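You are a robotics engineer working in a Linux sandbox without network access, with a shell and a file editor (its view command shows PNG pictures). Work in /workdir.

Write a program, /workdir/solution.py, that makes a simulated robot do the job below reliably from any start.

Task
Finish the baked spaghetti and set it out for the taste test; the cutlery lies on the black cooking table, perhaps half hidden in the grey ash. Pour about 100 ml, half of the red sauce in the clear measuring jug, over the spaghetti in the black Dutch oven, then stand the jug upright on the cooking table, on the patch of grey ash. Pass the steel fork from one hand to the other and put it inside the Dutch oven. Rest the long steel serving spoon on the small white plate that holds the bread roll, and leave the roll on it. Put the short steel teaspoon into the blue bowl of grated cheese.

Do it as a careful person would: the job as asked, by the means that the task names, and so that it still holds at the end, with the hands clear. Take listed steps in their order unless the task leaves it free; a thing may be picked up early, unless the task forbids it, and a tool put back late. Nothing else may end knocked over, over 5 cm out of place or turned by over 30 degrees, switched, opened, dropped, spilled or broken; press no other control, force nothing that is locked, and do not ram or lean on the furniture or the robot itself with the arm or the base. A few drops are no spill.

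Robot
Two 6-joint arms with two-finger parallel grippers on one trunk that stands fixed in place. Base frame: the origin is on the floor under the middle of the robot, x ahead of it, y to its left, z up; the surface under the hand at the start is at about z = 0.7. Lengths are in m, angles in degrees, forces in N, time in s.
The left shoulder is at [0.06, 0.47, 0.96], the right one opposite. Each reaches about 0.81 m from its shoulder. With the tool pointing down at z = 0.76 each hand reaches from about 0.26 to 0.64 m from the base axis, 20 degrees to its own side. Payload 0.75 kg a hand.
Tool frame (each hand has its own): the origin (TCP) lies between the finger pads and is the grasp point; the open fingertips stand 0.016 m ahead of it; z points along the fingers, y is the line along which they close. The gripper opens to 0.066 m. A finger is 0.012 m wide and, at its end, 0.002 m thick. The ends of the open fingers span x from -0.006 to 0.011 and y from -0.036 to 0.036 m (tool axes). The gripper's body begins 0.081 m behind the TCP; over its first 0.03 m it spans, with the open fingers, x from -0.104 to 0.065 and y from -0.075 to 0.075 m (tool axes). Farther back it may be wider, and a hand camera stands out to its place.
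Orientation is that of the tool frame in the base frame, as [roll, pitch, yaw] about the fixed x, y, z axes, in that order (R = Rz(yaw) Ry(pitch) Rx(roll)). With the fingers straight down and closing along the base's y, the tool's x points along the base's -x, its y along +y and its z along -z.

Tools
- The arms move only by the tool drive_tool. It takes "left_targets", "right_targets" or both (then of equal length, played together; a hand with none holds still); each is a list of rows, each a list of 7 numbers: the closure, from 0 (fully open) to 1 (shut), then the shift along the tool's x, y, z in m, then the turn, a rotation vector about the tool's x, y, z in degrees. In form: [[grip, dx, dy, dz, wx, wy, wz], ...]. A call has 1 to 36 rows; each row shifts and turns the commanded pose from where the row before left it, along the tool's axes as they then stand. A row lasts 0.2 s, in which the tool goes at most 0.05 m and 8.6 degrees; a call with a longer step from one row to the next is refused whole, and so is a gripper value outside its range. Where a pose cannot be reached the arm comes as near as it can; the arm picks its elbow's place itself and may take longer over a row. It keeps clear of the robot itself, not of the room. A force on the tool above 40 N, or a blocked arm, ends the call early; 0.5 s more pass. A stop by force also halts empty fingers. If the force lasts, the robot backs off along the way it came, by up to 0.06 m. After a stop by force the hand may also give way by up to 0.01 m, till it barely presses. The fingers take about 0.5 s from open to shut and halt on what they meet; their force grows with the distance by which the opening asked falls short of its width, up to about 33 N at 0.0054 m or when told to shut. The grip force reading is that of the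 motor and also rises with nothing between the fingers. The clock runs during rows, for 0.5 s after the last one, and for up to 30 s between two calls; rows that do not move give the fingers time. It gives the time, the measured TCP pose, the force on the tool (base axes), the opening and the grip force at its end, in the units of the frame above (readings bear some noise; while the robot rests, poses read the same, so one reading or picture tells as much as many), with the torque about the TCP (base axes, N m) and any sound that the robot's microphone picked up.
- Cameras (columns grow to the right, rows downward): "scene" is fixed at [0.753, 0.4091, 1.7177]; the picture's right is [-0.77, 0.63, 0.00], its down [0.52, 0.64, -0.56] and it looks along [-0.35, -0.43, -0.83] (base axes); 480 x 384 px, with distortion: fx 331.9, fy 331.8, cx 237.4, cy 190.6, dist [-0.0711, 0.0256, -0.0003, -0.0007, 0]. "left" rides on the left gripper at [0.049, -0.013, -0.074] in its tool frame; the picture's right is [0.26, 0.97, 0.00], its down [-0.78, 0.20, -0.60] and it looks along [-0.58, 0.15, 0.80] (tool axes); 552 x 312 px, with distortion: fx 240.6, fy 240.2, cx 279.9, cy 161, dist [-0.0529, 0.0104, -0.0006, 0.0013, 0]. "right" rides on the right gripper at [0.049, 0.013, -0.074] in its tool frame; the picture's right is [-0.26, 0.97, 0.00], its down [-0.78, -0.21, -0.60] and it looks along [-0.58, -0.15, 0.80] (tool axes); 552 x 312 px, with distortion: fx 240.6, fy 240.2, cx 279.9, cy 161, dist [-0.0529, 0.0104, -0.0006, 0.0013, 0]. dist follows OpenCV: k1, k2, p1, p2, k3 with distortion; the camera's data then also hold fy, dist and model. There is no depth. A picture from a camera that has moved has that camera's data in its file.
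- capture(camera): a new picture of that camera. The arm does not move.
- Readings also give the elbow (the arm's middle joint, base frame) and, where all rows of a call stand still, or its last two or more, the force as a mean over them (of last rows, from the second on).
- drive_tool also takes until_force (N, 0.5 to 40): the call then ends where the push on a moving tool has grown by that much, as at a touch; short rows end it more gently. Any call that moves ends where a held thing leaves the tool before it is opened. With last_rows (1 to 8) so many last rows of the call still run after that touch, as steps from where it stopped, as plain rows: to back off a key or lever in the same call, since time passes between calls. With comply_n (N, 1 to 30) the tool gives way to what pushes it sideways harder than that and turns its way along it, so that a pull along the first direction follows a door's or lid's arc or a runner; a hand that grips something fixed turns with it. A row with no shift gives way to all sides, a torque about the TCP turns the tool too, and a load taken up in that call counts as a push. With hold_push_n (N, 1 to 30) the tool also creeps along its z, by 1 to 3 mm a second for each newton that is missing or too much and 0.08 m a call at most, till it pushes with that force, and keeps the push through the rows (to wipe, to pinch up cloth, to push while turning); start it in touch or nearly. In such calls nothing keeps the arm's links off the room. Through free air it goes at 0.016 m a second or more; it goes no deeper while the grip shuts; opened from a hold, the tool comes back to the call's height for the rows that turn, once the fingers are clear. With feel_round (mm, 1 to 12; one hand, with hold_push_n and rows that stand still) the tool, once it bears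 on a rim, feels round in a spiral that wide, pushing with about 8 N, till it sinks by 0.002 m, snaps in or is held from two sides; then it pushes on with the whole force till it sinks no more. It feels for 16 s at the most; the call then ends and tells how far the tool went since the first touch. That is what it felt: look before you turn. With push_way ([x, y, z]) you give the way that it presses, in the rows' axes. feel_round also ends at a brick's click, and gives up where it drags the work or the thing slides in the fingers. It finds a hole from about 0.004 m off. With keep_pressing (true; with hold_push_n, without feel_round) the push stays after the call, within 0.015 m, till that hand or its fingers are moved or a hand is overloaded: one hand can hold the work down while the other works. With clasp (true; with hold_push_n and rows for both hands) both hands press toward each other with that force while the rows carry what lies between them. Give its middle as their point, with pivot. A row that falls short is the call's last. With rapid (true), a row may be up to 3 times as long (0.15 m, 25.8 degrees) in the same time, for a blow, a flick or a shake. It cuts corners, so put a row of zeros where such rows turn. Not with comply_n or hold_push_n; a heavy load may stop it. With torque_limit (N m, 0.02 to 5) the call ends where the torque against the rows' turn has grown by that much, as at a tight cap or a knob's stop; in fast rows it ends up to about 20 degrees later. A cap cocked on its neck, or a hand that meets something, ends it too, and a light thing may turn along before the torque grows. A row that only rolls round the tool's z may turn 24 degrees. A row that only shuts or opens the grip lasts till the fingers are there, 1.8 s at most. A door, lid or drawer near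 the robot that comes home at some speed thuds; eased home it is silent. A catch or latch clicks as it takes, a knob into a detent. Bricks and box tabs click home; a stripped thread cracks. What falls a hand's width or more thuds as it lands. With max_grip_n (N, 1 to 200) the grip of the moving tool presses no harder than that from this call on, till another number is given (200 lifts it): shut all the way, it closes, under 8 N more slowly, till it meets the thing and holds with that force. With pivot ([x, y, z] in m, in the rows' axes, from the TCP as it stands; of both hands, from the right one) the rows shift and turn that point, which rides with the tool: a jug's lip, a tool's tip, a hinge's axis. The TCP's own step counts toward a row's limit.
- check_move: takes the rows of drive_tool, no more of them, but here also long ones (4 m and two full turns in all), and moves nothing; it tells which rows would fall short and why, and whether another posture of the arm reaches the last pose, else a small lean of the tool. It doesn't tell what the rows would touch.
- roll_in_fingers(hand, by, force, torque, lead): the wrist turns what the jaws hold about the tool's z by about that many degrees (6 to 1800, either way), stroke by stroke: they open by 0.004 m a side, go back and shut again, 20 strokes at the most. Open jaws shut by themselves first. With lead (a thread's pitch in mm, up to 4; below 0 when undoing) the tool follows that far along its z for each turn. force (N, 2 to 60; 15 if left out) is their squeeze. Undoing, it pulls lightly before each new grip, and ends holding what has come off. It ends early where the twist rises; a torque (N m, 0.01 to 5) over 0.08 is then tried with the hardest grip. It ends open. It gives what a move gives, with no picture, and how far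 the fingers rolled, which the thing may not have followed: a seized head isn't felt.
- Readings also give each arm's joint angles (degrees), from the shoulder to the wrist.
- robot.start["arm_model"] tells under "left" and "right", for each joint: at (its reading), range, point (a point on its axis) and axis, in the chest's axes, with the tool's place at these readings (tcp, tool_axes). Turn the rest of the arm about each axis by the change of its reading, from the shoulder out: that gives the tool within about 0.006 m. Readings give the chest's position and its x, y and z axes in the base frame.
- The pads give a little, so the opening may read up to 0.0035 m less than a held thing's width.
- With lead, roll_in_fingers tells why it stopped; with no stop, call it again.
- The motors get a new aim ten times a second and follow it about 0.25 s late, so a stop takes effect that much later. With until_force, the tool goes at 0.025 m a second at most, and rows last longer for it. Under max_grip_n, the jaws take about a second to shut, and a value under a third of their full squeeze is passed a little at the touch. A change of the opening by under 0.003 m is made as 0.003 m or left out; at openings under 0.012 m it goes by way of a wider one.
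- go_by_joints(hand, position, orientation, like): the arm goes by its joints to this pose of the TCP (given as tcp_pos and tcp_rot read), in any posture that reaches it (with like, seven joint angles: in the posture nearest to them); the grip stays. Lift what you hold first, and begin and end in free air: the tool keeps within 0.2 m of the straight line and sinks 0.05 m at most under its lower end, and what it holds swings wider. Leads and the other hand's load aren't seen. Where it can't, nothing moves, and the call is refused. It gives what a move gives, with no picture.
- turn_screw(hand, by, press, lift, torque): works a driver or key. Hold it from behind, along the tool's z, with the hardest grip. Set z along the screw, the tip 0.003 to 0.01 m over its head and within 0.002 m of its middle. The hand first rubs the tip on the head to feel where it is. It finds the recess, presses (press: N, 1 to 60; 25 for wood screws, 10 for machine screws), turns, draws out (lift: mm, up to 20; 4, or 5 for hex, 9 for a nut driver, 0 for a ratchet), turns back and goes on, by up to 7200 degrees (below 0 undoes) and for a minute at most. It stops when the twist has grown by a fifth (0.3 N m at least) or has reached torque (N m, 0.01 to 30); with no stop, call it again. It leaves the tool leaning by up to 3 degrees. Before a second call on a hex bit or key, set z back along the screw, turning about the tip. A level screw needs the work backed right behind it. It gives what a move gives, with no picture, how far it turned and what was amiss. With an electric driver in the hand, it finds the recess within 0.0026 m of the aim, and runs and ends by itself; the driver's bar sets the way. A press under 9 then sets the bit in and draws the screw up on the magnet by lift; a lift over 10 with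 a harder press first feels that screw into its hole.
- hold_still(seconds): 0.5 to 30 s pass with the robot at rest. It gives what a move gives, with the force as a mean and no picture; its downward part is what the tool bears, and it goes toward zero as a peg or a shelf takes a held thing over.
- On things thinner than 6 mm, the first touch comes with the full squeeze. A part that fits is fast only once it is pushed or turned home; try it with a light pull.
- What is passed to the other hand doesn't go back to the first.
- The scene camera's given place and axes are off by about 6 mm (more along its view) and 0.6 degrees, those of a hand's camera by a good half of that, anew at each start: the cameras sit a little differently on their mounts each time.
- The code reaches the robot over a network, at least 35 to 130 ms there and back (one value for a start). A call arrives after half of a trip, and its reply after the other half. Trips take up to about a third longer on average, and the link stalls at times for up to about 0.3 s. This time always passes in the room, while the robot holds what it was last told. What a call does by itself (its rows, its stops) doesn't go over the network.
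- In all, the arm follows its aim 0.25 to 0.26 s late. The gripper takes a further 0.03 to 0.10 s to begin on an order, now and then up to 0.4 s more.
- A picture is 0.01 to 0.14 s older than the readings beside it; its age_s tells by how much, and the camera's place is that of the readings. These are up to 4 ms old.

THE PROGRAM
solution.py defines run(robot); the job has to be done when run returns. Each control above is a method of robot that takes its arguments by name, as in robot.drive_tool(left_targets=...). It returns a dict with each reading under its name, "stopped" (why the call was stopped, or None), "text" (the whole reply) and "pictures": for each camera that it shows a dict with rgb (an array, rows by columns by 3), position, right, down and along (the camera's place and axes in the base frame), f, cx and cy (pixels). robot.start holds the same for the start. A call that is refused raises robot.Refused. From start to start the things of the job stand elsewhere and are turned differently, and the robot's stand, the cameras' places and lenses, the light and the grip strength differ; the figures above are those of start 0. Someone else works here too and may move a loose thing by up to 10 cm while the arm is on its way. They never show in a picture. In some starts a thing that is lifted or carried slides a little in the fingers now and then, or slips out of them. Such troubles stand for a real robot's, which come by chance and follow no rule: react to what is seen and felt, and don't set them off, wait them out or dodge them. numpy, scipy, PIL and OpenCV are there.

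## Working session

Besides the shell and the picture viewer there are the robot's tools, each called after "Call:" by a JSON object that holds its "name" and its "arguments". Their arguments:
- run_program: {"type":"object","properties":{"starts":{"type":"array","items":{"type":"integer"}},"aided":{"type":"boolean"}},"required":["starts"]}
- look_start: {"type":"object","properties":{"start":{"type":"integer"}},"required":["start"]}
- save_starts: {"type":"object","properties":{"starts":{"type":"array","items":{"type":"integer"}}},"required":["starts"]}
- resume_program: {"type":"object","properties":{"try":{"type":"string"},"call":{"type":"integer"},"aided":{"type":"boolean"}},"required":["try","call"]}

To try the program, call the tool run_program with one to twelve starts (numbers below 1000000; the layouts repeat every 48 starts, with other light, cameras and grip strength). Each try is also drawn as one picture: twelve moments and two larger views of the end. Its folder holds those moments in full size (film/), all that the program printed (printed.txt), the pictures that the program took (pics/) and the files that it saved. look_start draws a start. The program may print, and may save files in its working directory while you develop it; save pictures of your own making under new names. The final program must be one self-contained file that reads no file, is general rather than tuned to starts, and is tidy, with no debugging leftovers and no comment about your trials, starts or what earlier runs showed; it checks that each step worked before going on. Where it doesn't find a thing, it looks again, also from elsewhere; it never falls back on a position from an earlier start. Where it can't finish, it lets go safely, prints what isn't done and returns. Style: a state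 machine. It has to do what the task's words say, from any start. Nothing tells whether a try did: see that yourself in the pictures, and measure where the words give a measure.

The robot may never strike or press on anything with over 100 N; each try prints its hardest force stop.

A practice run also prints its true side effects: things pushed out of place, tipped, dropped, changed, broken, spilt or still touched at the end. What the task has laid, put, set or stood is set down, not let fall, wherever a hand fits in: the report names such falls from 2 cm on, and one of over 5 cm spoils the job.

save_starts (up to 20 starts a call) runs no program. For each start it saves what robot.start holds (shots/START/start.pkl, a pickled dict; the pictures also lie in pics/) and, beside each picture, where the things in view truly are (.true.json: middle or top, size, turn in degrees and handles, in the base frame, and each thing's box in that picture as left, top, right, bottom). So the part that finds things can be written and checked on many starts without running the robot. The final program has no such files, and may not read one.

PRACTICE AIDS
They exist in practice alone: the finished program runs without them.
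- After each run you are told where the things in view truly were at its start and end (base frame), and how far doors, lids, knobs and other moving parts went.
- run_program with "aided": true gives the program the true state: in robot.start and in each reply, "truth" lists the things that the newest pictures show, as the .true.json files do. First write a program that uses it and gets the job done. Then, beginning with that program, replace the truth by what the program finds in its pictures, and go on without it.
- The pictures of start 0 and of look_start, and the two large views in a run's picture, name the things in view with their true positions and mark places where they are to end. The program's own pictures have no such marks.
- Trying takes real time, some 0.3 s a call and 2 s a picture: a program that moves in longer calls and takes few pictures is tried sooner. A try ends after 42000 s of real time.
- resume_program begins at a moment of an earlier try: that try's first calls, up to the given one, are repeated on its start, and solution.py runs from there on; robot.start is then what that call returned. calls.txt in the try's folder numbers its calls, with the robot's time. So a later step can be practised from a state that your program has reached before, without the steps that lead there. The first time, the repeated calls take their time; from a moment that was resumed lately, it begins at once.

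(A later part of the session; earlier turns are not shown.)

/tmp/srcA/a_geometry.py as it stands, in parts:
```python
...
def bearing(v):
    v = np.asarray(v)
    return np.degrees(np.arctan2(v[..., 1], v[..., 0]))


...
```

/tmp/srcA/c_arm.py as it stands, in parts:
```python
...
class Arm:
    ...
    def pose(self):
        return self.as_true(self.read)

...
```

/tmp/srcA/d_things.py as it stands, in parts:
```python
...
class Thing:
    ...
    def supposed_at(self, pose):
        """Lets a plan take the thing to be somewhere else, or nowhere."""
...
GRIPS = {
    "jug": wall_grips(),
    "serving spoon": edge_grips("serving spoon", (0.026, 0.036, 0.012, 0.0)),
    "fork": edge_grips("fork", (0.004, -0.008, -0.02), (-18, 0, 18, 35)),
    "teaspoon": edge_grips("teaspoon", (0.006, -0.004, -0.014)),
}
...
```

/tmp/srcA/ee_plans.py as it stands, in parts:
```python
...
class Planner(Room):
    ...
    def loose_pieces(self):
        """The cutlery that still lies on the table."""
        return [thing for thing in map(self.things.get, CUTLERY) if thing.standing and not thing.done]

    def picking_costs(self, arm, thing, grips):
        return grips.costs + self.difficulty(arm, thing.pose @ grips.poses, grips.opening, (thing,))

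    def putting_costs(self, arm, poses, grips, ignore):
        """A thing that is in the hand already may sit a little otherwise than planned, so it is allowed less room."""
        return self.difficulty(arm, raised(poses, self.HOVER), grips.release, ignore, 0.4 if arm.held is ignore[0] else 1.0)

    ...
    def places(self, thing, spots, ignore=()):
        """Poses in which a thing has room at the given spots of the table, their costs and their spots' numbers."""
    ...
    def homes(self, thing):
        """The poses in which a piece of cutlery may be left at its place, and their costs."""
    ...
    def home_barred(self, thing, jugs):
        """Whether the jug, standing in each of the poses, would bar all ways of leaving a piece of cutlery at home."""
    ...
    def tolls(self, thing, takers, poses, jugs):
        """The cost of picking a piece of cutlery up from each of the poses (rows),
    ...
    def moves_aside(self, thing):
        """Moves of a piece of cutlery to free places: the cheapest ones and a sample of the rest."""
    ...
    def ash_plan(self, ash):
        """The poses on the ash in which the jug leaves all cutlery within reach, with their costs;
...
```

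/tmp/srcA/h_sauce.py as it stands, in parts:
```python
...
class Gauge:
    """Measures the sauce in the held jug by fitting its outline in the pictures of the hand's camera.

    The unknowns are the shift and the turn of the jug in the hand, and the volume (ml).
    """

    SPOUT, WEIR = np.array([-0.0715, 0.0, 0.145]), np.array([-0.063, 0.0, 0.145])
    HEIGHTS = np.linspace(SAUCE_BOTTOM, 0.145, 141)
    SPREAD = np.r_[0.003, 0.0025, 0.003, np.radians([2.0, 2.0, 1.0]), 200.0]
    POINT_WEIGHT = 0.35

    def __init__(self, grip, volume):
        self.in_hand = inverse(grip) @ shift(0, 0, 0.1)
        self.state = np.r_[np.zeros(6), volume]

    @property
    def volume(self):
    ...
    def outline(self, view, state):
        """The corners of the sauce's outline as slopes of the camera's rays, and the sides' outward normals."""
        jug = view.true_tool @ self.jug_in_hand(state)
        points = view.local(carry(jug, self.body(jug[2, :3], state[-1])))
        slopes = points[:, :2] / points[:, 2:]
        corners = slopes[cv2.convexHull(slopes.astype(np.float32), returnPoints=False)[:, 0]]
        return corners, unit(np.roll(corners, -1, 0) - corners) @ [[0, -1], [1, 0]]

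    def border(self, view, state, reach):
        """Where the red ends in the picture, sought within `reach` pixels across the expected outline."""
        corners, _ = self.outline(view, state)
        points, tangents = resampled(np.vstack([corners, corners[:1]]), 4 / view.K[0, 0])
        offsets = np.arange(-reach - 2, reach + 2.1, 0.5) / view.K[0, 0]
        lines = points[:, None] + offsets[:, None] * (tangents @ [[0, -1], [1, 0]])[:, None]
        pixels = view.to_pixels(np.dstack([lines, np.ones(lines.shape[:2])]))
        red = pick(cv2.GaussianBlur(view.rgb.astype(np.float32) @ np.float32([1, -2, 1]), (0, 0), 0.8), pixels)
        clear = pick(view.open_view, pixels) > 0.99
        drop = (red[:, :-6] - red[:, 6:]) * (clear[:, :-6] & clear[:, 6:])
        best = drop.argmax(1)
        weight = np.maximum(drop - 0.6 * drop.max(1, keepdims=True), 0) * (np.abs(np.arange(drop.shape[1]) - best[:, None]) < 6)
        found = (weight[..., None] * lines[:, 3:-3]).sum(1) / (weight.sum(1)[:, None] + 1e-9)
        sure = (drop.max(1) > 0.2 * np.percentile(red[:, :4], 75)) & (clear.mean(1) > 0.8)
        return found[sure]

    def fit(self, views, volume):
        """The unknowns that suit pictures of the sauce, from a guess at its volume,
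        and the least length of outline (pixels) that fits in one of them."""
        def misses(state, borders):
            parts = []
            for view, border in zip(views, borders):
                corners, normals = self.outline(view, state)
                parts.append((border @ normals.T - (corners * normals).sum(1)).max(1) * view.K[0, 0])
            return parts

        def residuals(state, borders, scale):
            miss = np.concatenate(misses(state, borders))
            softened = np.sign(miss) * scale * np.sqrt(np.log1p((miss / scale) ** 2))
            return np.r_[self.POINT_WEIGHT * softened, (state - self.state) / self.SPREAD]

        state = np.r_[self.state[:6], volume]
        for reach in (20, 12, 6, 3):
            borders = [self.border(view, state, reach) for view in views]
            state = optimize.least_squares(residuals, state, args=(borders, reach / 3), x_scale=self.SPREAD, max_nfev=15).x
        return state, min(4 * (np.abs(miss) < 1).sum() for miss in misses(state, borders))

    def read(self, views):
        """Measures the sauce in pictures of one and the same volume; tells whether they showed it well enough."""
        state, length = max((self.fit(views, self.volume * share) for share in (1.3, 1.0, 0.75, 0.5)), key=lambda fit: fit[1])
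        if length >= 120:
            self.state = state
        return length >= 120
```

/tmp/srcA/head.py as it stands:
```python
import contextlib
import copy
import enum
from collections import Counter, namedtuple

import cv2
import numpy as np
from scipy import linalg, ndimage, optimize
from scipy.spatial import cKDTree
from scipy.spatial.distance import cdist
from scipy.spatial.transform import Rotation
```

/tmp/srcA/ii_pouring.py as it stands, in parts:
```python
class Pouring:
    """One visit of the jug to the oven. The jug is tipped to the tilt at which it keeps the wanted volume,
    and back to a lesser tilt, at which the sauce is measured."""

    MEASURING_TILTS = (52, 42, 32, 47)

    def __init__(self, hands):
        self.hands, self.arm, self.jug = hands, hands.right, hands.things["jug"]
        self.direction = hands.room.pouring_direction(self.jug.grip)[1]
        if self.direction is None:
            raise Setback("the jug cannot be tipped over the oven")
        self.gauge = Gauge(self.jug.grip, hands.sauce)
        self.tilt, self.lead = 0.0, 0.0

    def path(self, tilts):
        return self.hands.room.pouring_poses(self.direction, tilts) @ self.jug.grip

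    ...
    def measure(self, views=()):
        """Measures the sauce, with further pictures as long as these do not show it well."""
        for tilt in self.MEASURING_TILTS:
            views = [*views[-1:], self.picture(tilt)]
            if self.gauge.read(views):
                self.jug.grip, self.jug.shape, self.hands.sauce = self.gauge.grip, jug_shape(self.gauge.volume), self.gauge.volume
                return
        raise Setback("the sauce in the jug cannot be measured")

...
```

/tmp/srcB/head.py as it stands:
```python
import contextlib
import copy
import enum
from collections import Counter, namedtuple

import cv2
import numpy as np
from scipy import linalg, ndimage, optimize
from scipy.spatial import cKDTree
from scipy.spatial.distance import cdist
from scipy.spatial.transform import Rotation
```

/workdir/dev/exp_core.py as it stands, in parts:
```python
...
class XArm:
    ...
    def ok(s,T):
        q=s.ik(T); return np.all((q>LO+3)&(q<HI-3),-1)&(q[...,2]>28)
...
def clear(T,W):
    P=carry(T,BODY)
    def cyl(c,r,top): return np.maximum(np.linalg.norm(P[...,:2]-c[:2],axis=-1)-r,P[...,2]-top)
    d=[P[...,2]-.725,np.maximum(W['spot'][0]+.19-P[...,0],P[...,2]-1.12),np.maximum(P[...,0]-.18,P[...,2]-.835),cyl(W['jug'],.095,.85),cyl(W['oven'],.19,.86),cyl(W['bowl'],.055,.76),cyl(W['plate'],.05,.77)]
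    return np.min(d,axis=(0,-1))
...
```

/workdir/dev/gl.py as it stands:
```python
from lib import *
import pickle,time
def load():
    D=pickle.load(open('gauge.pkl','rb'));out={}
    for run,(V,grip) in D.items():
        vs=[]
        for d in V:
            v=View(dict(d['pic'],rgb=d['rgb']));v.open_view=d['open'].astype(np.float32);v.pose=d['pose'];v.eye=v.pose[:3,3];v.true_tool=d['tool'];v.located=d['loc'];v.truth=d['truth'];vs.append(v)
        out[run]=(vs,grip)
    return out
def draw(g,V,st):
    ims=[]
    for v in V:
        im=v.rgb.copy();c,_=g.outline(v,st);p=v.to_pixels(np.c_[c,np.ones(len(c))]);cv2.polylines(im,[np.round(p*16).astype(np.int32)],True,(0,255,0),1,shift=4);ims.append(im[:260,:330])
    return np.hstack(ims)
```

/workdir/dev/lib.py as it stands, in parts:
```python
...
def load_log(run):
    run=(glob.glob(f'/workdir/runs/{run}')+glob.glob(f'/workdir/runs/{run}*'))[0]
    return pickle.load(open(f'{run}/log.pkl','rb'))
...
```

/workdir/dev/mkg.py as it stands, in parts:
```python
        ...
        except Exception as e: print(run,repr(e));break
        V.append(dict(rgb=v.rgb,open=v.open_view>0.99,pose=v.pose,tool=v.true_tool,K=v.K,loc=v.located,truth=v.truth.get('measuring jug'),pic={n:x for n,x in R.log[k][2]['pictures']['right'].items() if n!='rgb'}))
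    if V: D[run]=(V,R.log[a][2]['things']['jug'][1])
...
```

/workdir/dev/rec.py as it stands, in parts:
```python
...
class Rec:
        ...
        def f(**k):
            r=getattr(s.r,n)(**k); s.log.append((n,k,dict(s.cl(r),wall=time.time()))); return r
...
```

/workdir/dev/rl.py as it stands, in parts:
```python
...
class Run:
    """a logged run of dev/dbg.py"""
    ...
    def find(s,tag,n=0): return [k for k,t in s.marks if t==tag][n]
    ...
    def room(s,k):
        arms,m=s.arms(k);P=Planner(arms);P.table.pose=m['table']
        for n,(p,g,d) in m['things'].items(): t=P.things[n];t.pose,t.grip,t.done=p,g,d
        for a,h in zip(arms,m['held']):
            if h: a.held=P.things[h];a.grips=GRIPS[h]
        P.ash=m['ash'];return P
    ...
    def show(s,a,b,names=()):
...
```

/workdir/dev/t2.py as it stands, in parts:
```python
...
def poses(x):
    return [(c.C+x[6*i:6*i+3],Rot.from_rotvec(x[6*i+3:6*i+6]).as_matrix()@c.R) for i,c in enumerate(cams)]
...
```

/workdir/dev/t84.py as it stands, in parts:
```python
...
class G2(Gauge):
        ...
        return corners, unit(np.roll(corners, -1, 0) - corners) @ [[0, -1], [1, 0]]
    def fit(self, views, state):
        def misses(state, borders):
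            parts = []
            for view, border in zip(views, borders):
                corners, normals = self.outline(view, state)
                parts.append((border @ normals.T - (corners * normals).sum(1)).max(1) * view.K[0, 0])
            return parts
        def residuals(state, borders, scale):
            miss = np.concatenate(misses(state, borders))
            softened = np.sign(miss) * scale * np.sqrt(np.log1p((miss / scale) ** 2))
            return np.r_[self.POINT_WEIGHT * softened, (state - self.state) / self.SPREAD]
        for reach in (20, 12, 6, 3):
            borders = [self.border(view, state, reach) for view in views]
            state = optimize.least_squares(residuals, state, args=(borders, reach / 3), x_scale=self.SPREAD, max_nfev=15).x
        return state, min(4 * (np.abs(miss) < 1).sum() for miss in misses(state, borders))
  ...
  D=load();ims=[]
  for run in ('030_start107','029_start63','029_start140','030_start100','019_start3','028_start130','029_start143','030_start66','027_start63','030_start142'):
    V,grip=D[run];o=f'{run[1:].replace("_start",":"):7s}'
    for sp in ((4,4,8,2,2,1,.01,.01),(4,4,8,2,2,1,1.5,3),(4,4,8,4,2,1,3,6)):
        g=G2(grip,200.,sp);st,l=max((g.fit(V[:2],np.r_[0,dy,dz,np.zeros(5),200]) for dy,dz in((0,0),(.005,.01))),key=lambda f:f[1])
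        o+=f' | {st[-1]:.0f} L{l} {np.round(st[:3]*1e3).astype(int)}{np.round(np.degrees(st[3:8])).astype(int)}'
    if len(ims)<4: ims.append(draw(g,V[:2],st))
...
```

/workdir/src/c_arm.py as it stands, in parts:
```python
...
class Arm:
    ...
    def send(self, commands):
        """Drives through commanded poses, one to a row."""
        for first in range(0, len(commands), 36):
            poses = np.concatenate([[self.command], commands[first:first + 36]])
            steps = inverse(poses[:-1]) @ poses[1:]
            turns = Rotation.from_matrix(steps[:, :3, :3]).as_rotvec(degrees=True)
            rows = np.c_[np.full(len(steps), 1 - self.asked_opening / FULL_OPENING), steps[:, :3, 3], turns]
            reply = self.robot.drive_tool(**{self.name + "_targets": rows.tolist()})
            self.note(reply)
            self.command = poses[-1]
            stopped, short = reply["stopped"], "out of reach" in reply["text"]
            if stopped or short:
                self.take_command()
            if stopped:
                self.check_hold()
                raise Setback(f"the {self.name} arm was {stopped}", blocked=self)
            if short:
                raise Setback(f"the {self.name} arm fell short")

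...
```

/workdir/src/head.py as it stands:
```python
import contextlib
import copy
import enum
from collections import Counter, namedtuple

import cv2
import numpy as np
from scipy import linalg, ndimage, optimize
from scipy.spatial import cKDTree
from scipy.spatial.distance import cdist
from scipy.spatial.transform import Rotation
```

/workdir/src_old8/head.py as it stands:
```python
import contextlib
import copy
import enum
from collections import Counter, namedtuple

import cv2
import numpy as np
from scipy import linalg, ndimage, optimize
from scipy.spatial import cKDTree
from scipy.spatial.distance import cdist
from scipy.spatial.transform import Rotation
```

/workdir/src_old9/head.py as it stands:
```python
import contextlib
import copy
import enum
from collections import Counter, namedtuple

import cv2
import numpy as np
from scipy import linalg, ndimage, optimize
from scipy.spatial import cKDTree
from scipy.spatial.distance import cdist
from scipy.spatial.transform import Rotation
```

View /workdir/dev/v.png

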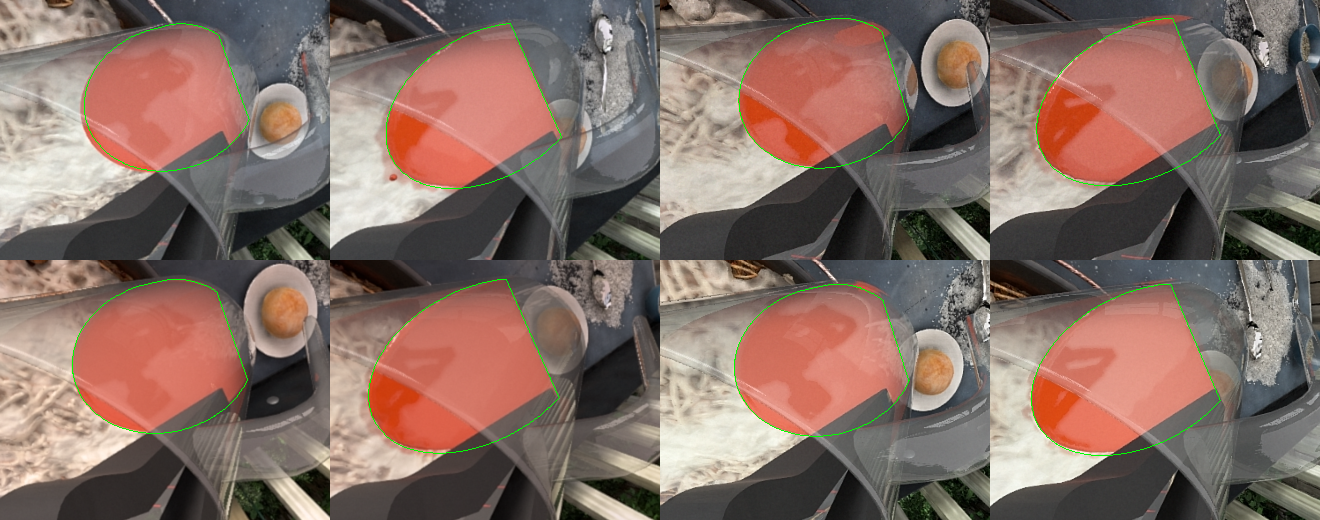

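```bash
cd /workdir && export OMP_NUM_THREADS=1 OPENBLAS_NUM_THREADS=1; python3 - <<'E'
import sys
sys.path.insert(0,'dev'); from ed import sub
sub('src/h_sauce.py',
("SPREAD = np.r_[0.003, 0.0025, 0.003, np.radians([2.0, 2.0, 1.0]), 200.0]","SPREAD = np.r_[0.004, 0.004, 0.006, np.radians([2.0, 2.0, 1.0]), 200.0]\n    SLIDE = np.array([0, 0.005, 0.01, 0, 0, 0])"),
('''        """Where the red ends in the picture, sought within `reach` pixels across the expected outline."""''',
'''        """Where the red ends in the picture, sought within `reach` pixels across the expected outline,
        and at how many places it goes on beyond that."""'''),
('''        sure = (drop.max(1) > 0.2 * np.percentile(red[:, :4], 75)) & (clear.mean(1) > 0.8)
        return found[sure]
''','''        full, seen = np.percentile(red[:, :4], 75), clear.mean(1) > 0.8
        return found[seen & (drop.max(1) > 0.2 * full)], (seen & (red.min(1) > 0.5 * full)).sum()
'''),
('''    def fit(self, views, volume):
        """The unknowns that suit pictures of the sauce, from a guess at its volume,
        and the least length of outline (pixels) that fits in one of them."""''',
'''    def fit(self, views, state):
        """The unknowns that suit pictures of the sauce, from a guess at them, and the least length of outline (pixels)
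        that fits in one of the pictures, less the length that cuts through the red."""'''),
('''        state = np.r_[self.state[:6], volume]
        for reach in (20, 12, 6, 3):
            borders = [self.border(view, state, reach) for view in views]
''','''        for reach in (20, 12, 6, 3):
            borders, cuts = zip(*(self.border(view, state, reach) for view in views))
'''),
("min(4 * (np.abs(miss) < 1).sum() for miss in misses(state, borders))","4 * min((np.abs(miss) < 1).sum() - cut for miss, cut in zip(misses(state, borders), cuts))"),
('''        state, length = max((self.fit(views, self.volume * share) for share in (1.3, 1.0, 0.75, 0.5)), key=lambda fit: fit[1])
''','''        guesses = [np.r_[self.state[:6] + slid * self.SLIDE, share * self.volume] for slid in (0, 1) for share in (1.3, 1.0, 0.75, 0.5)]
        state, length = max((self.fit(views, guess) for guess in guesses), key=lambda fit: fit[1])
'''))
E
cd dev; cat > t85.py <<'E'
from gl import *
D=load();t=time.process_time();n=0
for run,(V,grip) in D.items():
    if sys.argv[1:] and not any(a in run for a in sys.argv[1:]): continue
    g=Gauge(grip,200.);o=f'{run[1:].replace("_start",":"):7s}'
    for vs in [V[:2]]+[[v] for v in V[2:]]:
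        gs=[np.r_[g.state[:6] + slid * g.SLIDE, share * g.volume] for slid in (0, 1) for share in (1.3, 1.0, 0.75, 0.5)]
        F=[g.fit(vs,x) for x in gs];st,l=max(F,key=lambda f:f[1]);n+=1
        riv=[f for f in F if abs(f[0][-1]-st[-1])>12];rv=max(riv,key=lambda f:f[1]) if riv else None
        o+=f' {st[-1]:.0f} L{l}'+(f'({rv[0][-1]:.0f} L{rv[1]})' if rv and rv[1]>40 else '')
        if l>=120: g.state=st
    print(o,end='\n' if len(V)>2 else '; ')
print((time.process_time()-t)/n)
E
python3 t85.py
```

```text
19:0    217 L384 183 L372(216 L268) 182 L376(222 L308) 129 L356(152 L232) 128 L356 123 L348 122 L332 111 L324 110 L336
19:12   213 L344 174 L336 173 L352 126 L300 125 L348 114 L308 114 L328 109 L288 108 L320
19:18   214 L316 161 L348 160 L340 136 L352 136 L344 118 L344 119 L336 111 L328 113 L284
19:23   214 L388 170 L372 175 L376 126 L320 128 L352 113 L288 114 L364
19:3    197 L360 152 L356(188 L236) 151 L344 130 L316 131 L324 94 L304 95 L332
19:36   215 L384 179 L352 180 L348 131 L332(163 L148) 131 L356 115 L332 115 L328
27:53   214 L324; 27:55   213 L324; 27:57   200 L256; 27:63   215 L300; 27:64   215 L312; 27:65   212 L344; 27:67   213 L368; 27:72   199 L240; 27:73   215 L308; 27:81   215 L340; 27:83   213 L332; 27:89   215 L404; 28:116  196 L260; 28:117  216 L388; 28:118  213 L332; 28:123  213 L356; 28:124  213 L356; 28:126  212 L344; 28:127  213 L372; 28:128  214 L340; 28:130  200 L72; 28:133  212 L344; 28:134  198 L272; 28:135  212 L324; 29:130  200 L324; 29:136  214 L312; 29:138  212 L360; 29:139  211 L372; 29:140  198 L296; 29:141  213 L400; 29:142  213 L392; 29:143  197 L220; 29:63   197 L248; 29:66   215 L312; 29:72   210 L320; 29:81   214 L340; 30:100  200 L292; 30:102  214 L360; 30:104  213 L392; 30:107  190 L176(128 L72); 30:118  211 L336; 30:122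  210 L344; 30:133  212 L336; 30:141  200 L312; 30:142  214 L384; 30:66   213 L356; 30:98   215 L384; 30:99   208 L296; 1.3277124599270833
```

```bash
cd /workdir/dev && export OMP_NUM_THREADS=1 OPENBLAS_NUM_THREADS=1; python3 - <<'E'
from gl import *
D=load();ims=[]
for run in ('028_start130','029_start143'):
    V,grip=D[run];g=Gauge(grip,200.);st,l=g.fit(V[:2],g.state);print(l,[g.fit([v],g.state)[1] for v in V[:2]]);ims.append(draw(g,V[:2],st))
cv2.imwrite('v.png',np.hstack(ims)[...,::-1])
E
```

```text
64 [np.int64(360), np.int64(340)]
220 [np.int64(324), np.int64(248)]
```

View /workdir/dev/v.png

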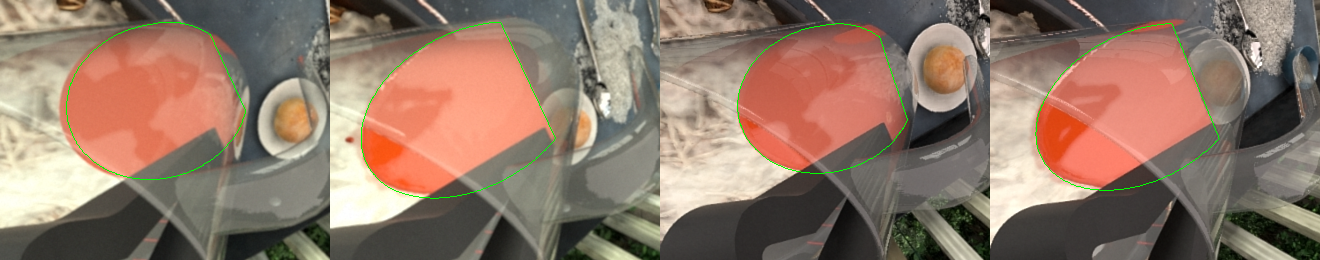

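```bash
cd /workdir && export OMP_NUM_THREADS=1 OPENBLAS_NUM_THREADS=1; python3 - <<'E'
import sys
sys.path.insert(0,'dev'); from ed import sub
sub('src/h_sauce.py',
('''    def read(self, views):
        """Measures the sauce in pictures of one and the same volume; tells whether they showed it well enough."""''',
'''    def read(self, views, least):
        """Measures the sauce in pictures of one and the same volume; tells whether at least so much of its outline fits."""'''),
('''        if length >= 120:
            self.state = state
        return length >= 120''','''        if length >= least:
            self.state = state
        return length >= least'''))
sub('src/ii_pouring.py',
("    MEASURING_TILTS = (52, 42, 32, 47)\n","    MEASURING_TILTS, LEAST_OUTLINES = (52, 42, 32, 47), (200, 170, 140, 110)\n"),
("        for tilt in self.MEASURING_TILTS:\n","        for tilt, least in zip(self.MEASURING_TILTS, self.LEAST_OUTLINES):\n"),
("self.gauge.read(views):","self.gauge.read(views, least):"))
E
cd dev; python3 - <<'E'
from rl import *
R=Run('030_start104')
k=R.find('>stand_jug',1);k2=R.find('>check')
for j in range(k,k2):
    n,a,r=R.log[j]
    if n=='mark' and r['tag'][1:] in('confirm','grasp','take','let_go') : continue
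    if n=='drive_tool': print(np.round(r['left_joint angles']).astype(int)[[0,1,3,4,5,6]],end=' ')
    R.show(j,j+1,('measuring jug',))
E
```

```text
85 >stand_jug
[ -2 -27 102  -1 103  -2] 87 driv r 29 [ 276 -466 1124] [  1   1 -10] 0.0637  
[65 49 43 -6 88  1] 88 driv l 17 [319 -33 897] [-13  30  -5] 0.036  
89 cap l 1 measuri[374 -18 772]t0y-90.0
[65 50 50 -6 80  0] 92 driv l 6 [320 -33 859] [ 3 -6  7] 0.036  
[65 50 50 -6 80  0] 93 driv l 3 [319 -31 854] [-12  24   0] 0.036  
94 cap l 1 measuri[374 -18 772]t0y-90.0
[64 52 51 -6 77  0] 97 driv l 5 [323 -31 828] [ 4 -8  6] 0.036  
[64 52 52 -6 76  1] 98 driv l 3 [323 -31 825] [ 4 -9  5] 0.036  
99 cap l 1 measuri[374 -18 772]t0y-90.0
[64 52 52 -6 76  1] 103 driv l 1 [324 -30 824] [  7 -15   7] 0.0036  
[64 52 49 -6 81  0] 105 driv l 8 [320 -25 840] [ -1   2 -13] 0.0036  
[64 51 48 -6 82  0] 106 driv l 5 [324 -28 856] [ -1   1 -12] 0.0036  
108 >put
[64 50 48 -6 82  0] 109 driv l 3 [324 -30 869] [ -2   4 -14] 0.0036  
110 cap l 1 measuri[374 -21 818]t0y-92.0
[64 52 50 -6 78  0] 111 driv l 5 [324 -30 834] [ 2 -6  3] 0.0036  
[64 52 50 -6 78  0] 112 driv l 3 [324 -30 833] [  8 -18 -10] 0.0036  
[64 52 50 -6 78  0] 113 driv l 3 [324 -31 839] [ 16 -32  -6] 0.0036  
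[64 53 51 -6 76  0] 114 driv l 7 [325 -31 824] [  9 -24  10] 0.0036  
[64 53 52 -6 76  0] 116 driv l 1 [325 -31 824] [ 6 -9  1] 0.0198  
[65 48 44 -6 86  0] 117 driv l 9 [320 -35 911] [-1  3 -9] 0.0198  
119 <put
120 <stand_jug
121 >make_room
[ 61  28 117 -70  32 116] 123 driv l 16 [358 137 794] [-1  0  6] 0.0277  
124 cap l 1 measuri[375 -21 772]t0y-92.0
[ 58  36 112 -76  29 120] 127 driv l 7 [387 134 756] [-8 10  8] 0.0277  
[ 57  36 112 -76  29 121] 128 driv l 3 [385 141 752] [ 3 -4  4] 0.0277  
129 cap l 1 measuri[375 -21 772]t0y-92.0
[ 55  41 108 -79  28 122] 132 driv l 5 [402 137 727] [-8 10  9] 0.0277  
133 cap l 0 measuri[375 -21 772]t0y-92.0
[ 55  41 108 -80  28 123] 137 driv l 1 [403 137 727] [-5  6  6] 0.0075  
[ 55  34 110 -71  30 113] 139 driv l 7 [408 134 778] [  8 -10 -13] 0.0075  
[ 55  35 110 -70  30 112] 140 driv l 4 [402 140 765] [ 3 -3  4] 0.0075  
142 >put
[ 38  46  76  42  43 -81] 143 driv l 33 [460  42 798] [ 19 -14  -6] 0.0075  
144 cap l 0 measuri[375 -21 772]t0y-92.0
[ 38  54  75  47  39 -88] 145 driv l 8 [459  42 736] [-15  12   7] 0.0075  
[ 38  56  75  48  38 -89] 146 driv l 6 [458  42 723] [-16  12   8] 0.0075  
[ 38  56  74  49  38 -90] 148 driv l 1 [458  41 723] [-2  1  1] 0.0175  
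[ 34  44  85  47  42 -91] 149 driv l 8 [457  84 784] [ 16 -12 -11] 0.0175  
151 <put
152 <make_room
153 >make_room
154 <make_room
155 >stand_jug
[65 49 44 -6 88  0] 157 driv l 14 [318 -31 900] [-14  31  -5] 0.0355  
158 cap l 1 measuri[375 -21 772]t0y-92.0
[64 51 49 -6 80 -2] 161 driv l 6 [322 -31 853] [ 2 -5  6] 0.0355  
162 cap l 1 measuri[375 -21 772]t0y-92.0
[64 52 51 -6 76 -2] 165 driv l 5 [324 -31 825] [ 4 -7  5] 0.0355  
166 cap l 1 measuri[375 -21 772]t0y-92.0
[64 52 52 -6 76 -2] 170 driv l 1 [324 -31 824] [ 10 -23  11] 0.0038  
[64 51 48 -5 82 -2] 172 driv l 8 [322 -28 855] [  4 -11 -10] 0.0038  
174 >put
[59 50 43 -5 89 -8] 175 driv l 14 [365  -4 898] [-19  30  -8] 0.0038 stopped in row 6 (left hand): the force on the tool passed its limit at 40 N (the readings are from after the stop); the commanded pose is now the measured one 
176 go_b l 0 [365  -4 898] [  8 -15   0] 0.0038  
177 >recover
178 <recover
179 >stand_jug
180 >put
[ 56  48  44  -5  90 -11] 181 driv l 13 [382  18 904] [-19  28  -9] 0.0038 stopped in row 5 (left hand): the force on the tool passed its limit at 40 N (the readings are from after the stop); the commanded pose is now the measured one 
182 go_b l 0 [382  16 904] [ 13 -21   2] 0.0038  
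183 >recover
184 <recover
185 >stand_jug
186 >put
[ 39  42  64  -5  73 -24] 187 driv l 12 [489 142 864] [ 3 -4  2] 0.0038  
188 cap l 1 measuri[539 153 813]t0y-91.0
[ 39  44  65  -6  69 -24] 189 driv l 5 [490 141 837] [ 1 -1  2] 0.0038  
[ 39  45  65  -5  68 -24] 190 driv l 7 [491 141 823] [-2  0  8] 0.0038  
[ 39  45  65  -5  68 -24] 192 driv l 1 [491 141 823] [-4  4  0] 0.0198  
[ 40  39  60  -5  78 -24] 193 driv l 8 [488 137 906] [ -2   2 -10] 0.0198  
195 <put
196 <stand_jug
```

```bash
cd /workdir/dev && export OMP_NUM_THREADS=1 OPENBLAS_NUM_THREADS=1; sed -n '/^class Grips/,/^HOMES/p' ../src/d_things.py; python3 - <<'E'
from rl import *
for run,n in(('030_start107',1),('030_start107',2),('030_start104',1)):
    R=Run(run);k=R.find('>stand_jug',n);P=R.room(k);jug=P.things['jug'];G=GRIPS['jug']
    P0=R.room(R.find('>make_room',0 if run[-1]=='7' else 1))
    (poses,costs),aside=P0.ash_plan(P0.ash)
    pick=P.picking_costs(P.left,jug,G);ok=np.isfinite(costs)
    end=(costs[ok]+P.putting_costs(P.left,poses[ok]@G.poses[:,None],G,(jug,*P.loose_pieces()))).min(1)
    print(run,len(poses),ok.sum(),aside is not None,'jug',np.round(jug.centre,3),np.round(bearing(jug.pose[:3,0])),'\n pick',np.round(pick,0),'\n end',np.round(end,0))
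E
```

```text
class Grips:
    """Ways to take a thing: poses of the tool in its frame, their costs, the fingers' opening on the way in
    and on the way out, and the least and the greatest opening while they hold it."""

    def __init__(self, poses, costs, opening, release, widths):
        self.poses, self.costs = poses, costs + np.zeros(len(poses))
        self.opening, self.release, self.widths = opening, release, widths

    def priced(self, costs):
        """Those of the grips that have a finite cost."""
        return Grips(self.poses[np.isfinite(costs)], costs[np.isfinite(costs)], self.opening, self.release, self.widths)


def edge_grips(name, places, leans=(-35, -18, 0, 18, 35)):
    """From above on the edges of a handle, leaning along it, the fingertips clear of the table.
    The first of the places is the best; farther from its point of balance a piece may swing in the fingers."""
    x, lean, flip = combinations(places, leans, (0, 180))
    spots, angle = SHAPES[name].at(x), np.radians(np.abs(lean))
    depth = np.minimum((spots[:, 2] - 0.002 - 0.005 * np.sin(angle)) / np.cos(angle), 0.009)
    poses = shift(spots) @ turn("y", 180 + lean) @ turn("z", flip) @ shift(-PAD, 0, depth - TIP)
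    return Grips(poses, np.abs(x - places[0]) / 0.02 + (lean / 35) ** 2 + (0.009 - depth) / 0.004, 0.028, 0.018, (EMPTY_OPENING, 0.016))


def back_grips():
    """From the back on the edges of the fork's handle, to take it from the other hand."""
    x, lean, flip = combinations((-0.042, -0.052, -0.062), (-25, -6, 15), (0, 180))
    poses = shift(SHAPES["fork"].at(x)) @ turn("y", lean) @ turn("z", flip) @ shift(-PAD, 0, 0.012 - TIP)
    return Grips(poses, np.abs(x + 0.042) / 0.02 + ((lean + 6) / 25) ** 2, 0.044, 0.022, (0.003, 0.016))


def wall_grips():
    """On the jug's wall, away from the handle and the spout."""
    side, angle, flip = combinations((-1, 1), np.arange(35, 146, 15), (-90, 90))
    poses = turn("z", side * angle) @ shift(0.0585, 0, 0.145) @ turn("y", 5) @ turn("x", 180) @ turn("z", flip) @ shift(-PAD, 0, 0.022)
    return Grips(poses, 0.0, 0.036, 0.020, (0.001, 0.007))


# For pouring, one finger lies on the handle's bar and the other inside the wall, so that the jug cannot swing.
POURING_GRIPS = Grips(shift(0.0775, 0, 0.108) @ turn("x", 180) @ turn("z", [-90, 90]) @ shift(-PAD, 0, 0),
                      [0.0, 1.0], FULL_OPENING, 0.064, (0.042, 0.054))
PASSING_GRIPS = back_grips()
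GRIPS = {
    "jug": wall_grips(),
    "serving spoon": edge_grips("serving spoon", (0.026, 0.036, 0.012, 0.0)),
    "fork": edge_grips("fork", (0.004, -0.008, -0.02), (-18, 0, 18, 35)),
    "teaspoon": edge_grips("teaspoon", (0.006, -0.004, -0.014)),
}


def fork_in_oven():
    """Across the middle of the food: on its face, as the second hand holds it, or else on its back."""
    yaw, along = combinations(np.arange(0, 360, 20), (0.0, 0.012))
    places = turn("z", yaw) @ shift(along, 0, 0.098)
    return np.concatenate([places @ turn("y", 4) @ FORK_ON_ITS_FACE, places[along == 0]])


def spoon_on_plate():
    """On a chord of the plate, its narrow neck beside the roll; from there it is slid farther in."""
    yaw, side = combinations(np.arange(0, 360, 15), (-1, 1))
    return turn("z", yaw) @ shift(-0.020, side * 0.057, 0.014) @ turn("y", -3)


def teaspoon_in_bowl():
    """Head down on the cheese, its handle over the rim."""
    yaw, pitch = combinations(np.arange(0, 360, 15), (24, 30))
    return turn("z", yaw) @ shift(0.006, 0, 0.031) @ turn("y", pitch) @ shift(-0.047, 0, 0)


# What each piece of cutlery goes to, and its possible poses in that thing's frame.
HOMES = {"fork": ("oven", fork_in_oven()), "serving spoon": ("plate", spoon_on_plate()), "teaspoon": ("bowl", teaspoon_in_bowl())}Traceback (most recent call last):
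  File "<stdin>", line 7, in <module>
    return umr_minimum(a, axis, None, out, keepdims, initial, where)
ValueError: zero-size array to reduction operation minimum which has no identity
```

```bash
cd /workdir/dev && export OMP_NUM_THREADS=1 OPENBLAS_NUM_THREADS=1; cat > t86.py <<'E'
from lib import *
import glob,os
X=[];S=[]
for d in sorted(glob.glob('../runs/02[789]_*')+glob.glob('../runs/030_*')):
    run=os.path.basename(d);log=load_log(run);held=[None,None]
    for n,a,r in log:
        if n=='mark': held=r['held'];continue
        if n!='drive_tool': continue
        h='left' if 'left_targets' in a else 'right';q=r[h+'_joint angles'];f=np.array(r[h+'_force'])
        if r['stopped'] and 'force' in r['stopped']: S.append((run[1:],h[0],held[h=='right'],np.round(np.array(q)[[1,3,5]]).astype(int),np.round(f).astype(int)))
        else: X.append((q[3],q[5],np.linalg.norm(f),held[h=='right']=='jug'))
X=np.array(X)
for lo in (30,38,44,50,56,62,70,80,100,130):
    m=(X[:,0]>=lo)&(X[:,0]<{30:38,38:44,44:50,50:56,56:62,62:70,70:80,80:100,100:130,130:180}[lo])
    if m.sum(): print(lo,m.sum(),int(X[m,3].sum()),np.round(np.percentile(X[m,2],[50,90,99,100])))
for s in S: print(*s)
E
python3 t86.py
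```

```text
30 9 2 [32. 36. 36. 36.]
38 72 15 [29. 33. 35. 36.]
44 148 51 [19. 30. 33. 33.]
50 291 104 [13. 28. 34. 36.]
56 310 81 [17. 26. 30. 35.]
62 514 152 [13. 25. 30. 38.]
70 795 281 [12. 22. 25. 28.]
80 1311 281 [13. 19. 22. 25.]
100 2114 56 [11. 16. 18. 22.]
130 238 0 [11. 15. 18. 18.]
27_start63 l jug [44 63 70] [-2  8 -3]
27_start63 l jug [44 63 71] [-2  8  1]
27_start63 l jug [45 64 69] [0 0 0]
28_start124 l jug [49 55 76] [-5 10 -2]
28_start130 r jug [ 40  40 106] [-16 -29 -15]
28_start130 r None [52 38 86] [-11 -14  -5]
30_start104 l jug [50 43 89] [-19  30  -8]
30_start104 l jug [48 44 90] [-19  28  -9]
30_start107 r jug [41 41 99] [-21 -28 -14]
```

```bash
cd /workdir/dev && export OMP_NUM_THREADS=1 OPENBLAS_NUM_THREADS=1; grep "^11" /tmp/t30a.txt; python3 - <<'E'
from rl import *
R=Run('030_start107');P=R.room(R.find('>make_room',0));jug=P.things['jug']
for n,t in P.things.items(): print(n,np.round(t.pose[:3,3],3),np.round(bearing(t.pose[:3,0])))
pieces=P.loose_pieces();spots,sc=P.ash
poses,costs,spot=P.places(jug,spots,pieces);print(len(spots),len(poses))
with jug.supposed_at(None):
    takers=[P.takers(p) for p in pieces]
    for p,t in zip(pieces,takers):
        print(p.name,{a.name:len(g.costs) for a,g in t.items()},len(P.homes(p)[0]),'barred',P.home_barred(p,poses).sum() if p.name!='fork' else '')
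for p,t in zip(pieces,takers):
    toll=P.tolls(p,t,p.pose[None],poses);print(p.name,np.isfinite(toll).sum(),len(P.moves_aside(p)))
E
```

```text
11 [inf] pour3 mid:r0 REPLAN [inf] NOASH
oven [ 0.4 -0.3  0.7] 0.0
plate [ 0.5 -0.   0.7] 0.0
roll [ 0.5 -0.   0.7] 0.0
bowl [0.6 0.3 0.7] 0.0
jug [ 0.3 -0.   0.7] 179.0
serving spoon [0.4 0.1 0.7] 171.0
fork [0.4 0.3 0.7] -162.0
teaspoon [0.4 0.3 0.7] 3.0
182 1796
fork {'left': 24} 54 barred 
serving spoon {'left': 20, 'right': 22} 21 barred 13
teaspoon {'left': 0, 'right': 0} 12 barred 1796
fork 1350 146
serving spoon 429 161
teaspoon 0 139
```

```bash
cd /workdir && grep -E "NO|LOOP|inf|REPLAN" /tmp/t30a.txt /tmp/t30b.txt | cut -c1-200; cat /tmp/t30a.txt /tmp/t30b.txt | cut -c1-110; cat dev/t30.py; diff src_old8/ee_plans.py src/ee_plans.py
```

```text
/tmp/t30a.txt: 9 [inf] pour2 mid:r1 REPLAN as-ser:l4 [11] ash12 d54 fork0h3 ser:r5 tea:l5 8+13s
/tmp/t30a.txt:11 [inf] pour3 mid:r0 REPLAN [inf] NOASH
/tmp/t30a.txt:13 [inf] pour2 mid:r0 REPLAN [inf] NOASH
/tmp/t30a.txt:17 as-ser:l2 [inf] prejug:l10 pour2 mid:r8 REPLAN [inf] NOASH
/tmp/t30b.txt:28 [inf] pour2 mid:r0 REPLAN [inf] NOASH
/tmp/t30b.txt:31 [inf] prejug:l2 pour2 mid:r0 REPLAN [inf] NOASH
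/tmp/t30b.txt:39 as-ser:l6 [inf] pour1 mid:r8 REPLAN [inf] NOASH
/tmp/t30b.txt:44 [inf] prejug:l2 pour2 mid:r0 REPLAN [inf] NOASH
/tmp/t30b.txt:47 [inf] pour3 mid:r0 REPLAN [inf] NOASH
 0 as-ser:l2 [7] pour2 mid:r0 ash7 d34 fork1h4 ser:l5 tea:l1 16+2s
 1 as-ser:l1 as-tea:l1 [13] pour3 mid:r0 ash13 d45 fork1h4 ser:l4 tea:l7 21+2s
 2 as-ser:l1 [8] pour2 mid:r0 ash8 d34 fork0h4 ser:l5 tea:l0 13+2s
 3 as-for:l3 [6] pour3 mid:r0 ash6 d21 fork0h4 ser:l6 tea:l1 14+2s
 4 [11] pour1 mid:r0 ash11 d64 fork0h3 ser:l6 tea:l1 8+2s
 5 as-tea:l1 [10] pour3 mid:r0 ash10 d34 fork2h3 ser:l5 tea:l8 16+2s
 6 as-tea:l1 [8] pour2 mid:r0 ash8 d21 fork0h3 ser:l8 tea:l3 10+2s
 7 as-ser:l1 [7] pour3 mid:r0 ash7 d30 fork0h3 ser:l5 tea:l1 12+2s
 8 as-ser:l6 [9] pour2 mid:r0 ash9 d54 fork0h3 ser:r7 tea:l0 8+2s
 9 [inf] pour2 mid:r1 REPLAN as-ser:l4 [11] ash12 d54 fork0h3 ser:r5 tea:l5 8+13s
10 [9] pour3 mid:r0 ash9 d42 fork0h3 ser:l6 tea:l2 1+2s
11 [inf] pour3 mid:r0 REPLAN [inf] NOASH
12 as-for:l2 as-tea:l1 [8] pour1 mid:r0 ash8 d34 fork1h3 via:l12 ser:l6 tea:l2 17+3s
13 [inf] pour2 mid:r0 REPLAN [inf] NOASH
14 as-ser:l0 [6] pour3 mid:r0 ash6 d34 fork1h4 ser:l4 tea:l0 15+2s
15 as-ser:l1 as-tea:l3 [8] prejug:l2 pour2 mid:r0 ash8 d34 fork1h4 ser:l5 tea:l2 26+2s
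16 [12] pour2 mid:r0 ash12 d54 fork1h4 ser:l4 via:l5 tea:l3 14+3s
17 as-ser:l2 [inf] prejug:l10 pour2 mid:r8 REPLAN [inf] NOASH
18 as-ser:l3 [20] pour3 mid:r0 ash20 d75 fork0h4 via:l8 ser:l7 tea:l2 6+3s
19 as-ser:l1 [10] prejug:l2 pour2 mid:r0 ash10 d21 fork1h4 ser:l4 tea:l4 14+2s
20 as-ser:l1 as-tea:l1 [11] pour3 mid:r0 ash11 d34 fork1h4 ser:l4 tea:l6 24+2s
21 as-tea:l1 [7] pour3 mid:r0 ash7 d34 fork1h4 ser:l5 tea:l1 14+2s
22 as-for:l0 [9] pour2 mid:r0 ash9 d64 fork0h3 ser:l4 tea:l1 15+2s
23 as-ser:l4 [10] pour2 mid:r1 ash11 d76 fork1h3 ser:r5 tea:l4 10+2s
24 [13] pour3 mid:r0 ash13 d42 fork2h3 ser:l6 tea:l5 1+2s
25 as-tea:l1 [8] pour3 mid:r0 ash8 d21 fork0h3 ser:l7 tea:l4 11+2s
26 as-tea:l1 [7] pour2 mid:r0 ash7 d34 fork0h3 via:l11 ser:l5 tea:l1 9+3s
27 as-ser:l0 [11] pour2 mid:r0 ash11 d42 fork0h4 ser:l7 tea:l3 30+2s
28 [inf] pour2 mid:r0 REPLAN [inf] NOASH
29 as-ser:l2 [8] pour3 mid:r0 ash8 d0 fork1h4 via:l8 ser:l3 via:l5 tea:l2 13+4s
30 as-tea:l1 [7] pour2 mid:r0 ash7 d34 fork1h4 ser:l5 tea:l1 15+2s
31 [inf] prejug:l2 pour2 mid:r0 REPLAN [inf] NOASH
32 as-tea:l1 [6] pour2 mid:r0 ash6 d30 fork0h4 ser:l6 tea:l2 13+2s
33 [14] prejug:l2 pour2 mid:r0 ash14 d76 fork0h3 ser:l7 tea:l5 10+2s
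34 as-tea:l1 [6] pour3 mid:r0 ash6 d54 fork1h3 ser:l3 tea:l1 17+2s
35 as-ser:l0 [12] pour3 mid:r0 ash12 d47 fork1h3 ser:l4 tea:l4 14+2s
36 as-ser:l0 as-tea:l1 [6] prejug:l2 pour2 mid:r0 ash6 d21 fork0h3 ser:l4 tea:l1 26+3s
37 as-tea:l1 [10] pour3 mid:r0 ash10 d21 fork1h4 ser:l8 tea:l2 12+2s
38 as-tea:l2 [9] pour3 mid:r0 ash9 d34 fork0h4 ser:l9 tea:l4 11+2s
39 as-ser:l6 [inf] pour1 mid:r8 REPLAN [inf] NOASH
40 as-tea:l1 [7] pour2 mid:r0 ash7 d34 fork0h4 ser:l8 tea:l2 12+2s
41 as-tea:l1 [6] prejug:l2 pour2 mid:r0 ash6 d47 fork0h3 ser:l4 tea:l3 15+2s
42 as-ser:l1 [17] pour2 mid:r0 ash17 d15 fork0h3 via:l11 ser:r7 tea:l8 7+3s
43 as-ser:l0 as-tea:l2 [8] pour2 mid:r0 ash8 d54 fork1h4 ser:l7 tea:l1 19+2s
44 [inf] prejug:l2 pour2 mid:r0 REPLAN [inf] NOASH
45 as-ser:l1 as-tea:l1 [6] pour3 mid:r0 ash6 d42 fork0h4 ser:l7 tea:l1 20+3s
46 [10] pour2 mid:r0 ash10 d54 fork0h3 ser:l6 tea:l2 1+2s
47 [inf] pour3 mid:r0 REPLAN [inf] NOASH
from lib import *
import json
def world(n):
    st=pickle.load(open(f'shots/{n}/start.pkl','rb'));T={}
    for f in sorted(glob.glob(f'shots/{n}/pics/*.true.json')):
        j=json.load(open(f));j=j if isinstance(j,list) else next(v for v in j.values() if isinstance(v,list))
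        for t in j: T.setdefault(t['name'],t)
    rb=FakeRobot(st);arms=[Arm(rb,k) for k in('left','right')]
    for a in arms: a.read=shift(.28,a.shoulder[1],1.12)@turn('y',180)
    P=Planner(arms)
    if 'cooking table coal spot' in T: sp=np.array(T['cooking table coal spot']['top'])
    else: sp=np.array(T['bread plate']['centre'])+[-.08,.18,0]
    P.table.pose=lying(sp[0]-.2,sp[1]+.23,0)
    NM={'oven':'dutch oven','plate':'bread plate','roll':'bread plate','bowl':'parmesan bowl'}
    for k in P.things:
        t=T.get(NM.get(k,k))
        if k=='jug':
            j=T['measuring jug'];c=np.array(j['centre']);h=unit((np.array(j['handles'][0])-c)*[1,1,0]);ax=c-.015*h;P.things[k].pose=lying(ax[0],ax[1],bearing(h))
        elif t: P.things[k].pose=lying(t['centre'][0],t['centre'][1],t['yaw'] if k in CUTLERY else 0)
        elif k=='plate' or k=='roll': P.things[k].pose=lying(sp[0]+.08,sp[1]-.18,0)
        else: print(n,'no',k);P.things[k].done=True
    g=level_grid(sp[:2]-.15,sp[:2]+.15,.015,.7).reshape(-1,3);d=np.linalg.norm(g[:,:2]-sp[:2]-[-.01,.02],axis=1);cov=np.clip(.5+(.105-d)/.09,0,1)
    g,cov=g[cov>.5],cov[cov>.5];P.ash=(g,(1-cov)/.035+(np.linalg.norm(g-cov@g/cov.sum(),axis=1)/.04)**2);P.spot=sp;return P,g,cov
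def plan(n):
    t0=time.time();P,spots,cov=world(n);L,R=P.arms;J=P.things['jug'];s=f'{n:2d}'
    def stop(th,takers,tag):
        nonlocal s
        goals,costs=P.stopovers(th,takers);m=P.best_move(th,P.arms,GRIPS[th.name],goals,costs)
        if m is None: s+=f' {tag}:NONE';return False
        s+=f' {tag}:{m.arm.name[0]}{m.cost:.0f}';th.pose=m.goal;th.grip=None;m.arm.held=None;return True
    def room():
        nonlocal s
        for it in range(5):
            places,aside=P.ash_plan(P.ash)
            if not aside: s+=f' [{places[1].min():.0f}]';return places
            th,m=aside;s+=f' as-{th.name[:3]}:{m.arm.name[0]}{m.cost:.0f}';th.pose=m.goal
        s+=' LOOP';return places
    places=room()
    G=P.pouring_grips();m=P.best_pick(J,{R:G})
    if m is None: stop(J,{R:G},'prejug');m=P.best_pick(J,{R:G})
    if m is None: return s+' NOPOUR'
    s+=f" pour{m.cost:.0f}";J.grip=m.grip;R.held=J;R.grips=G;t1=time.time()
    if not stop(J,{L:GRIPS['jug']},'mid'): return s
    m=P.best_move(J,[L],GRIPS['jug'],*places,P.loose_pieces())
    if m is None: s+=' REPLAN';places=room();m=P.best_move(J,[L],GRIPS['jug'],*places,P.loose_pieces())
    if m is None: return s+' NOASH'
    J.pose=m.goal;s+=f" ash{m.cost:.0f} d{np.linalg.norm((J.centre-P.spot)[:2])*1e3:.0f}"
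    F=P.things['fork']
    if not F.done:
        m=P.best_pick(F,P.takers(F))
        if m is None: return s+' NOFORK'
        F.grip=m.grip;L.held=F;h=P.handover();s+=f' fork{m.cost:.0f}'+(f'h{h.cost:.0f}' if h else ' NOHAND');L.held=None;F.grip=None;F.pose=None
    for k in ('serving spoon','teaspoon'):
        th=P.things[k]
        if th.done: continue
        m=P.best_move(th,P.arms,GRIPS[k],*P.homes(th))
        if m is None: stop(th,P.takers(th),'via');m=P.best_move(th,P.arms,GRIPS[k],*P.homes(th))
        if m is None: s+=f' NO {k}';continue
        s+=f' {k[:3]}:{m.arm.name[0]}{m.cost:.0f}';th.pose=m.goal
    return s+f' {t1-t0:.0f}+{time.time()-t1:.0f}s'
if __name__=='__main__':
    for n in map(int,sys.argv[1:]): print(plan(n),flush=True)
55,56c55,57
<         """The cost of leaving a thing in each of the poses, for its nearness to other things."""
<         points = carry(poses, thing.shape.rough)
---
>         """The cost of leaving a thing in each of the poses, for its nearness to other things there and on the way down."""
>         rough = thing.shape.rough
>         points = carry(poses, rough if thing.shape.radius else np.vstack([rough, rough + 0.115 * UP]))
67,69c68,70
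<         foot = carry(inverse(self.table.pose) @ poses, thing.shape.rough[thing.shape.rough[:, 2] < 0.025])
<         inside = np.minimum(foot[..., 0], -foot[..., 1]).min(-1) > (0.015 if thing.shape.radius else 0.004)
<         costs = self.room_costs(thing, poses[inside], ignore)
---
>         foot = carry(poses, thing.shape.rough[thing.shape.rough[:, 2] < 0.025])
>         inside = self.inset(foot).min(-1) > (0.015 if thing.shape.radius else 0.004)
>         costs = self.room_costs(thing, poses[inside], ignore) + np.maximum(0.07 - self.inset(poses[inside, :3, 3]), 0) / 0.03
```

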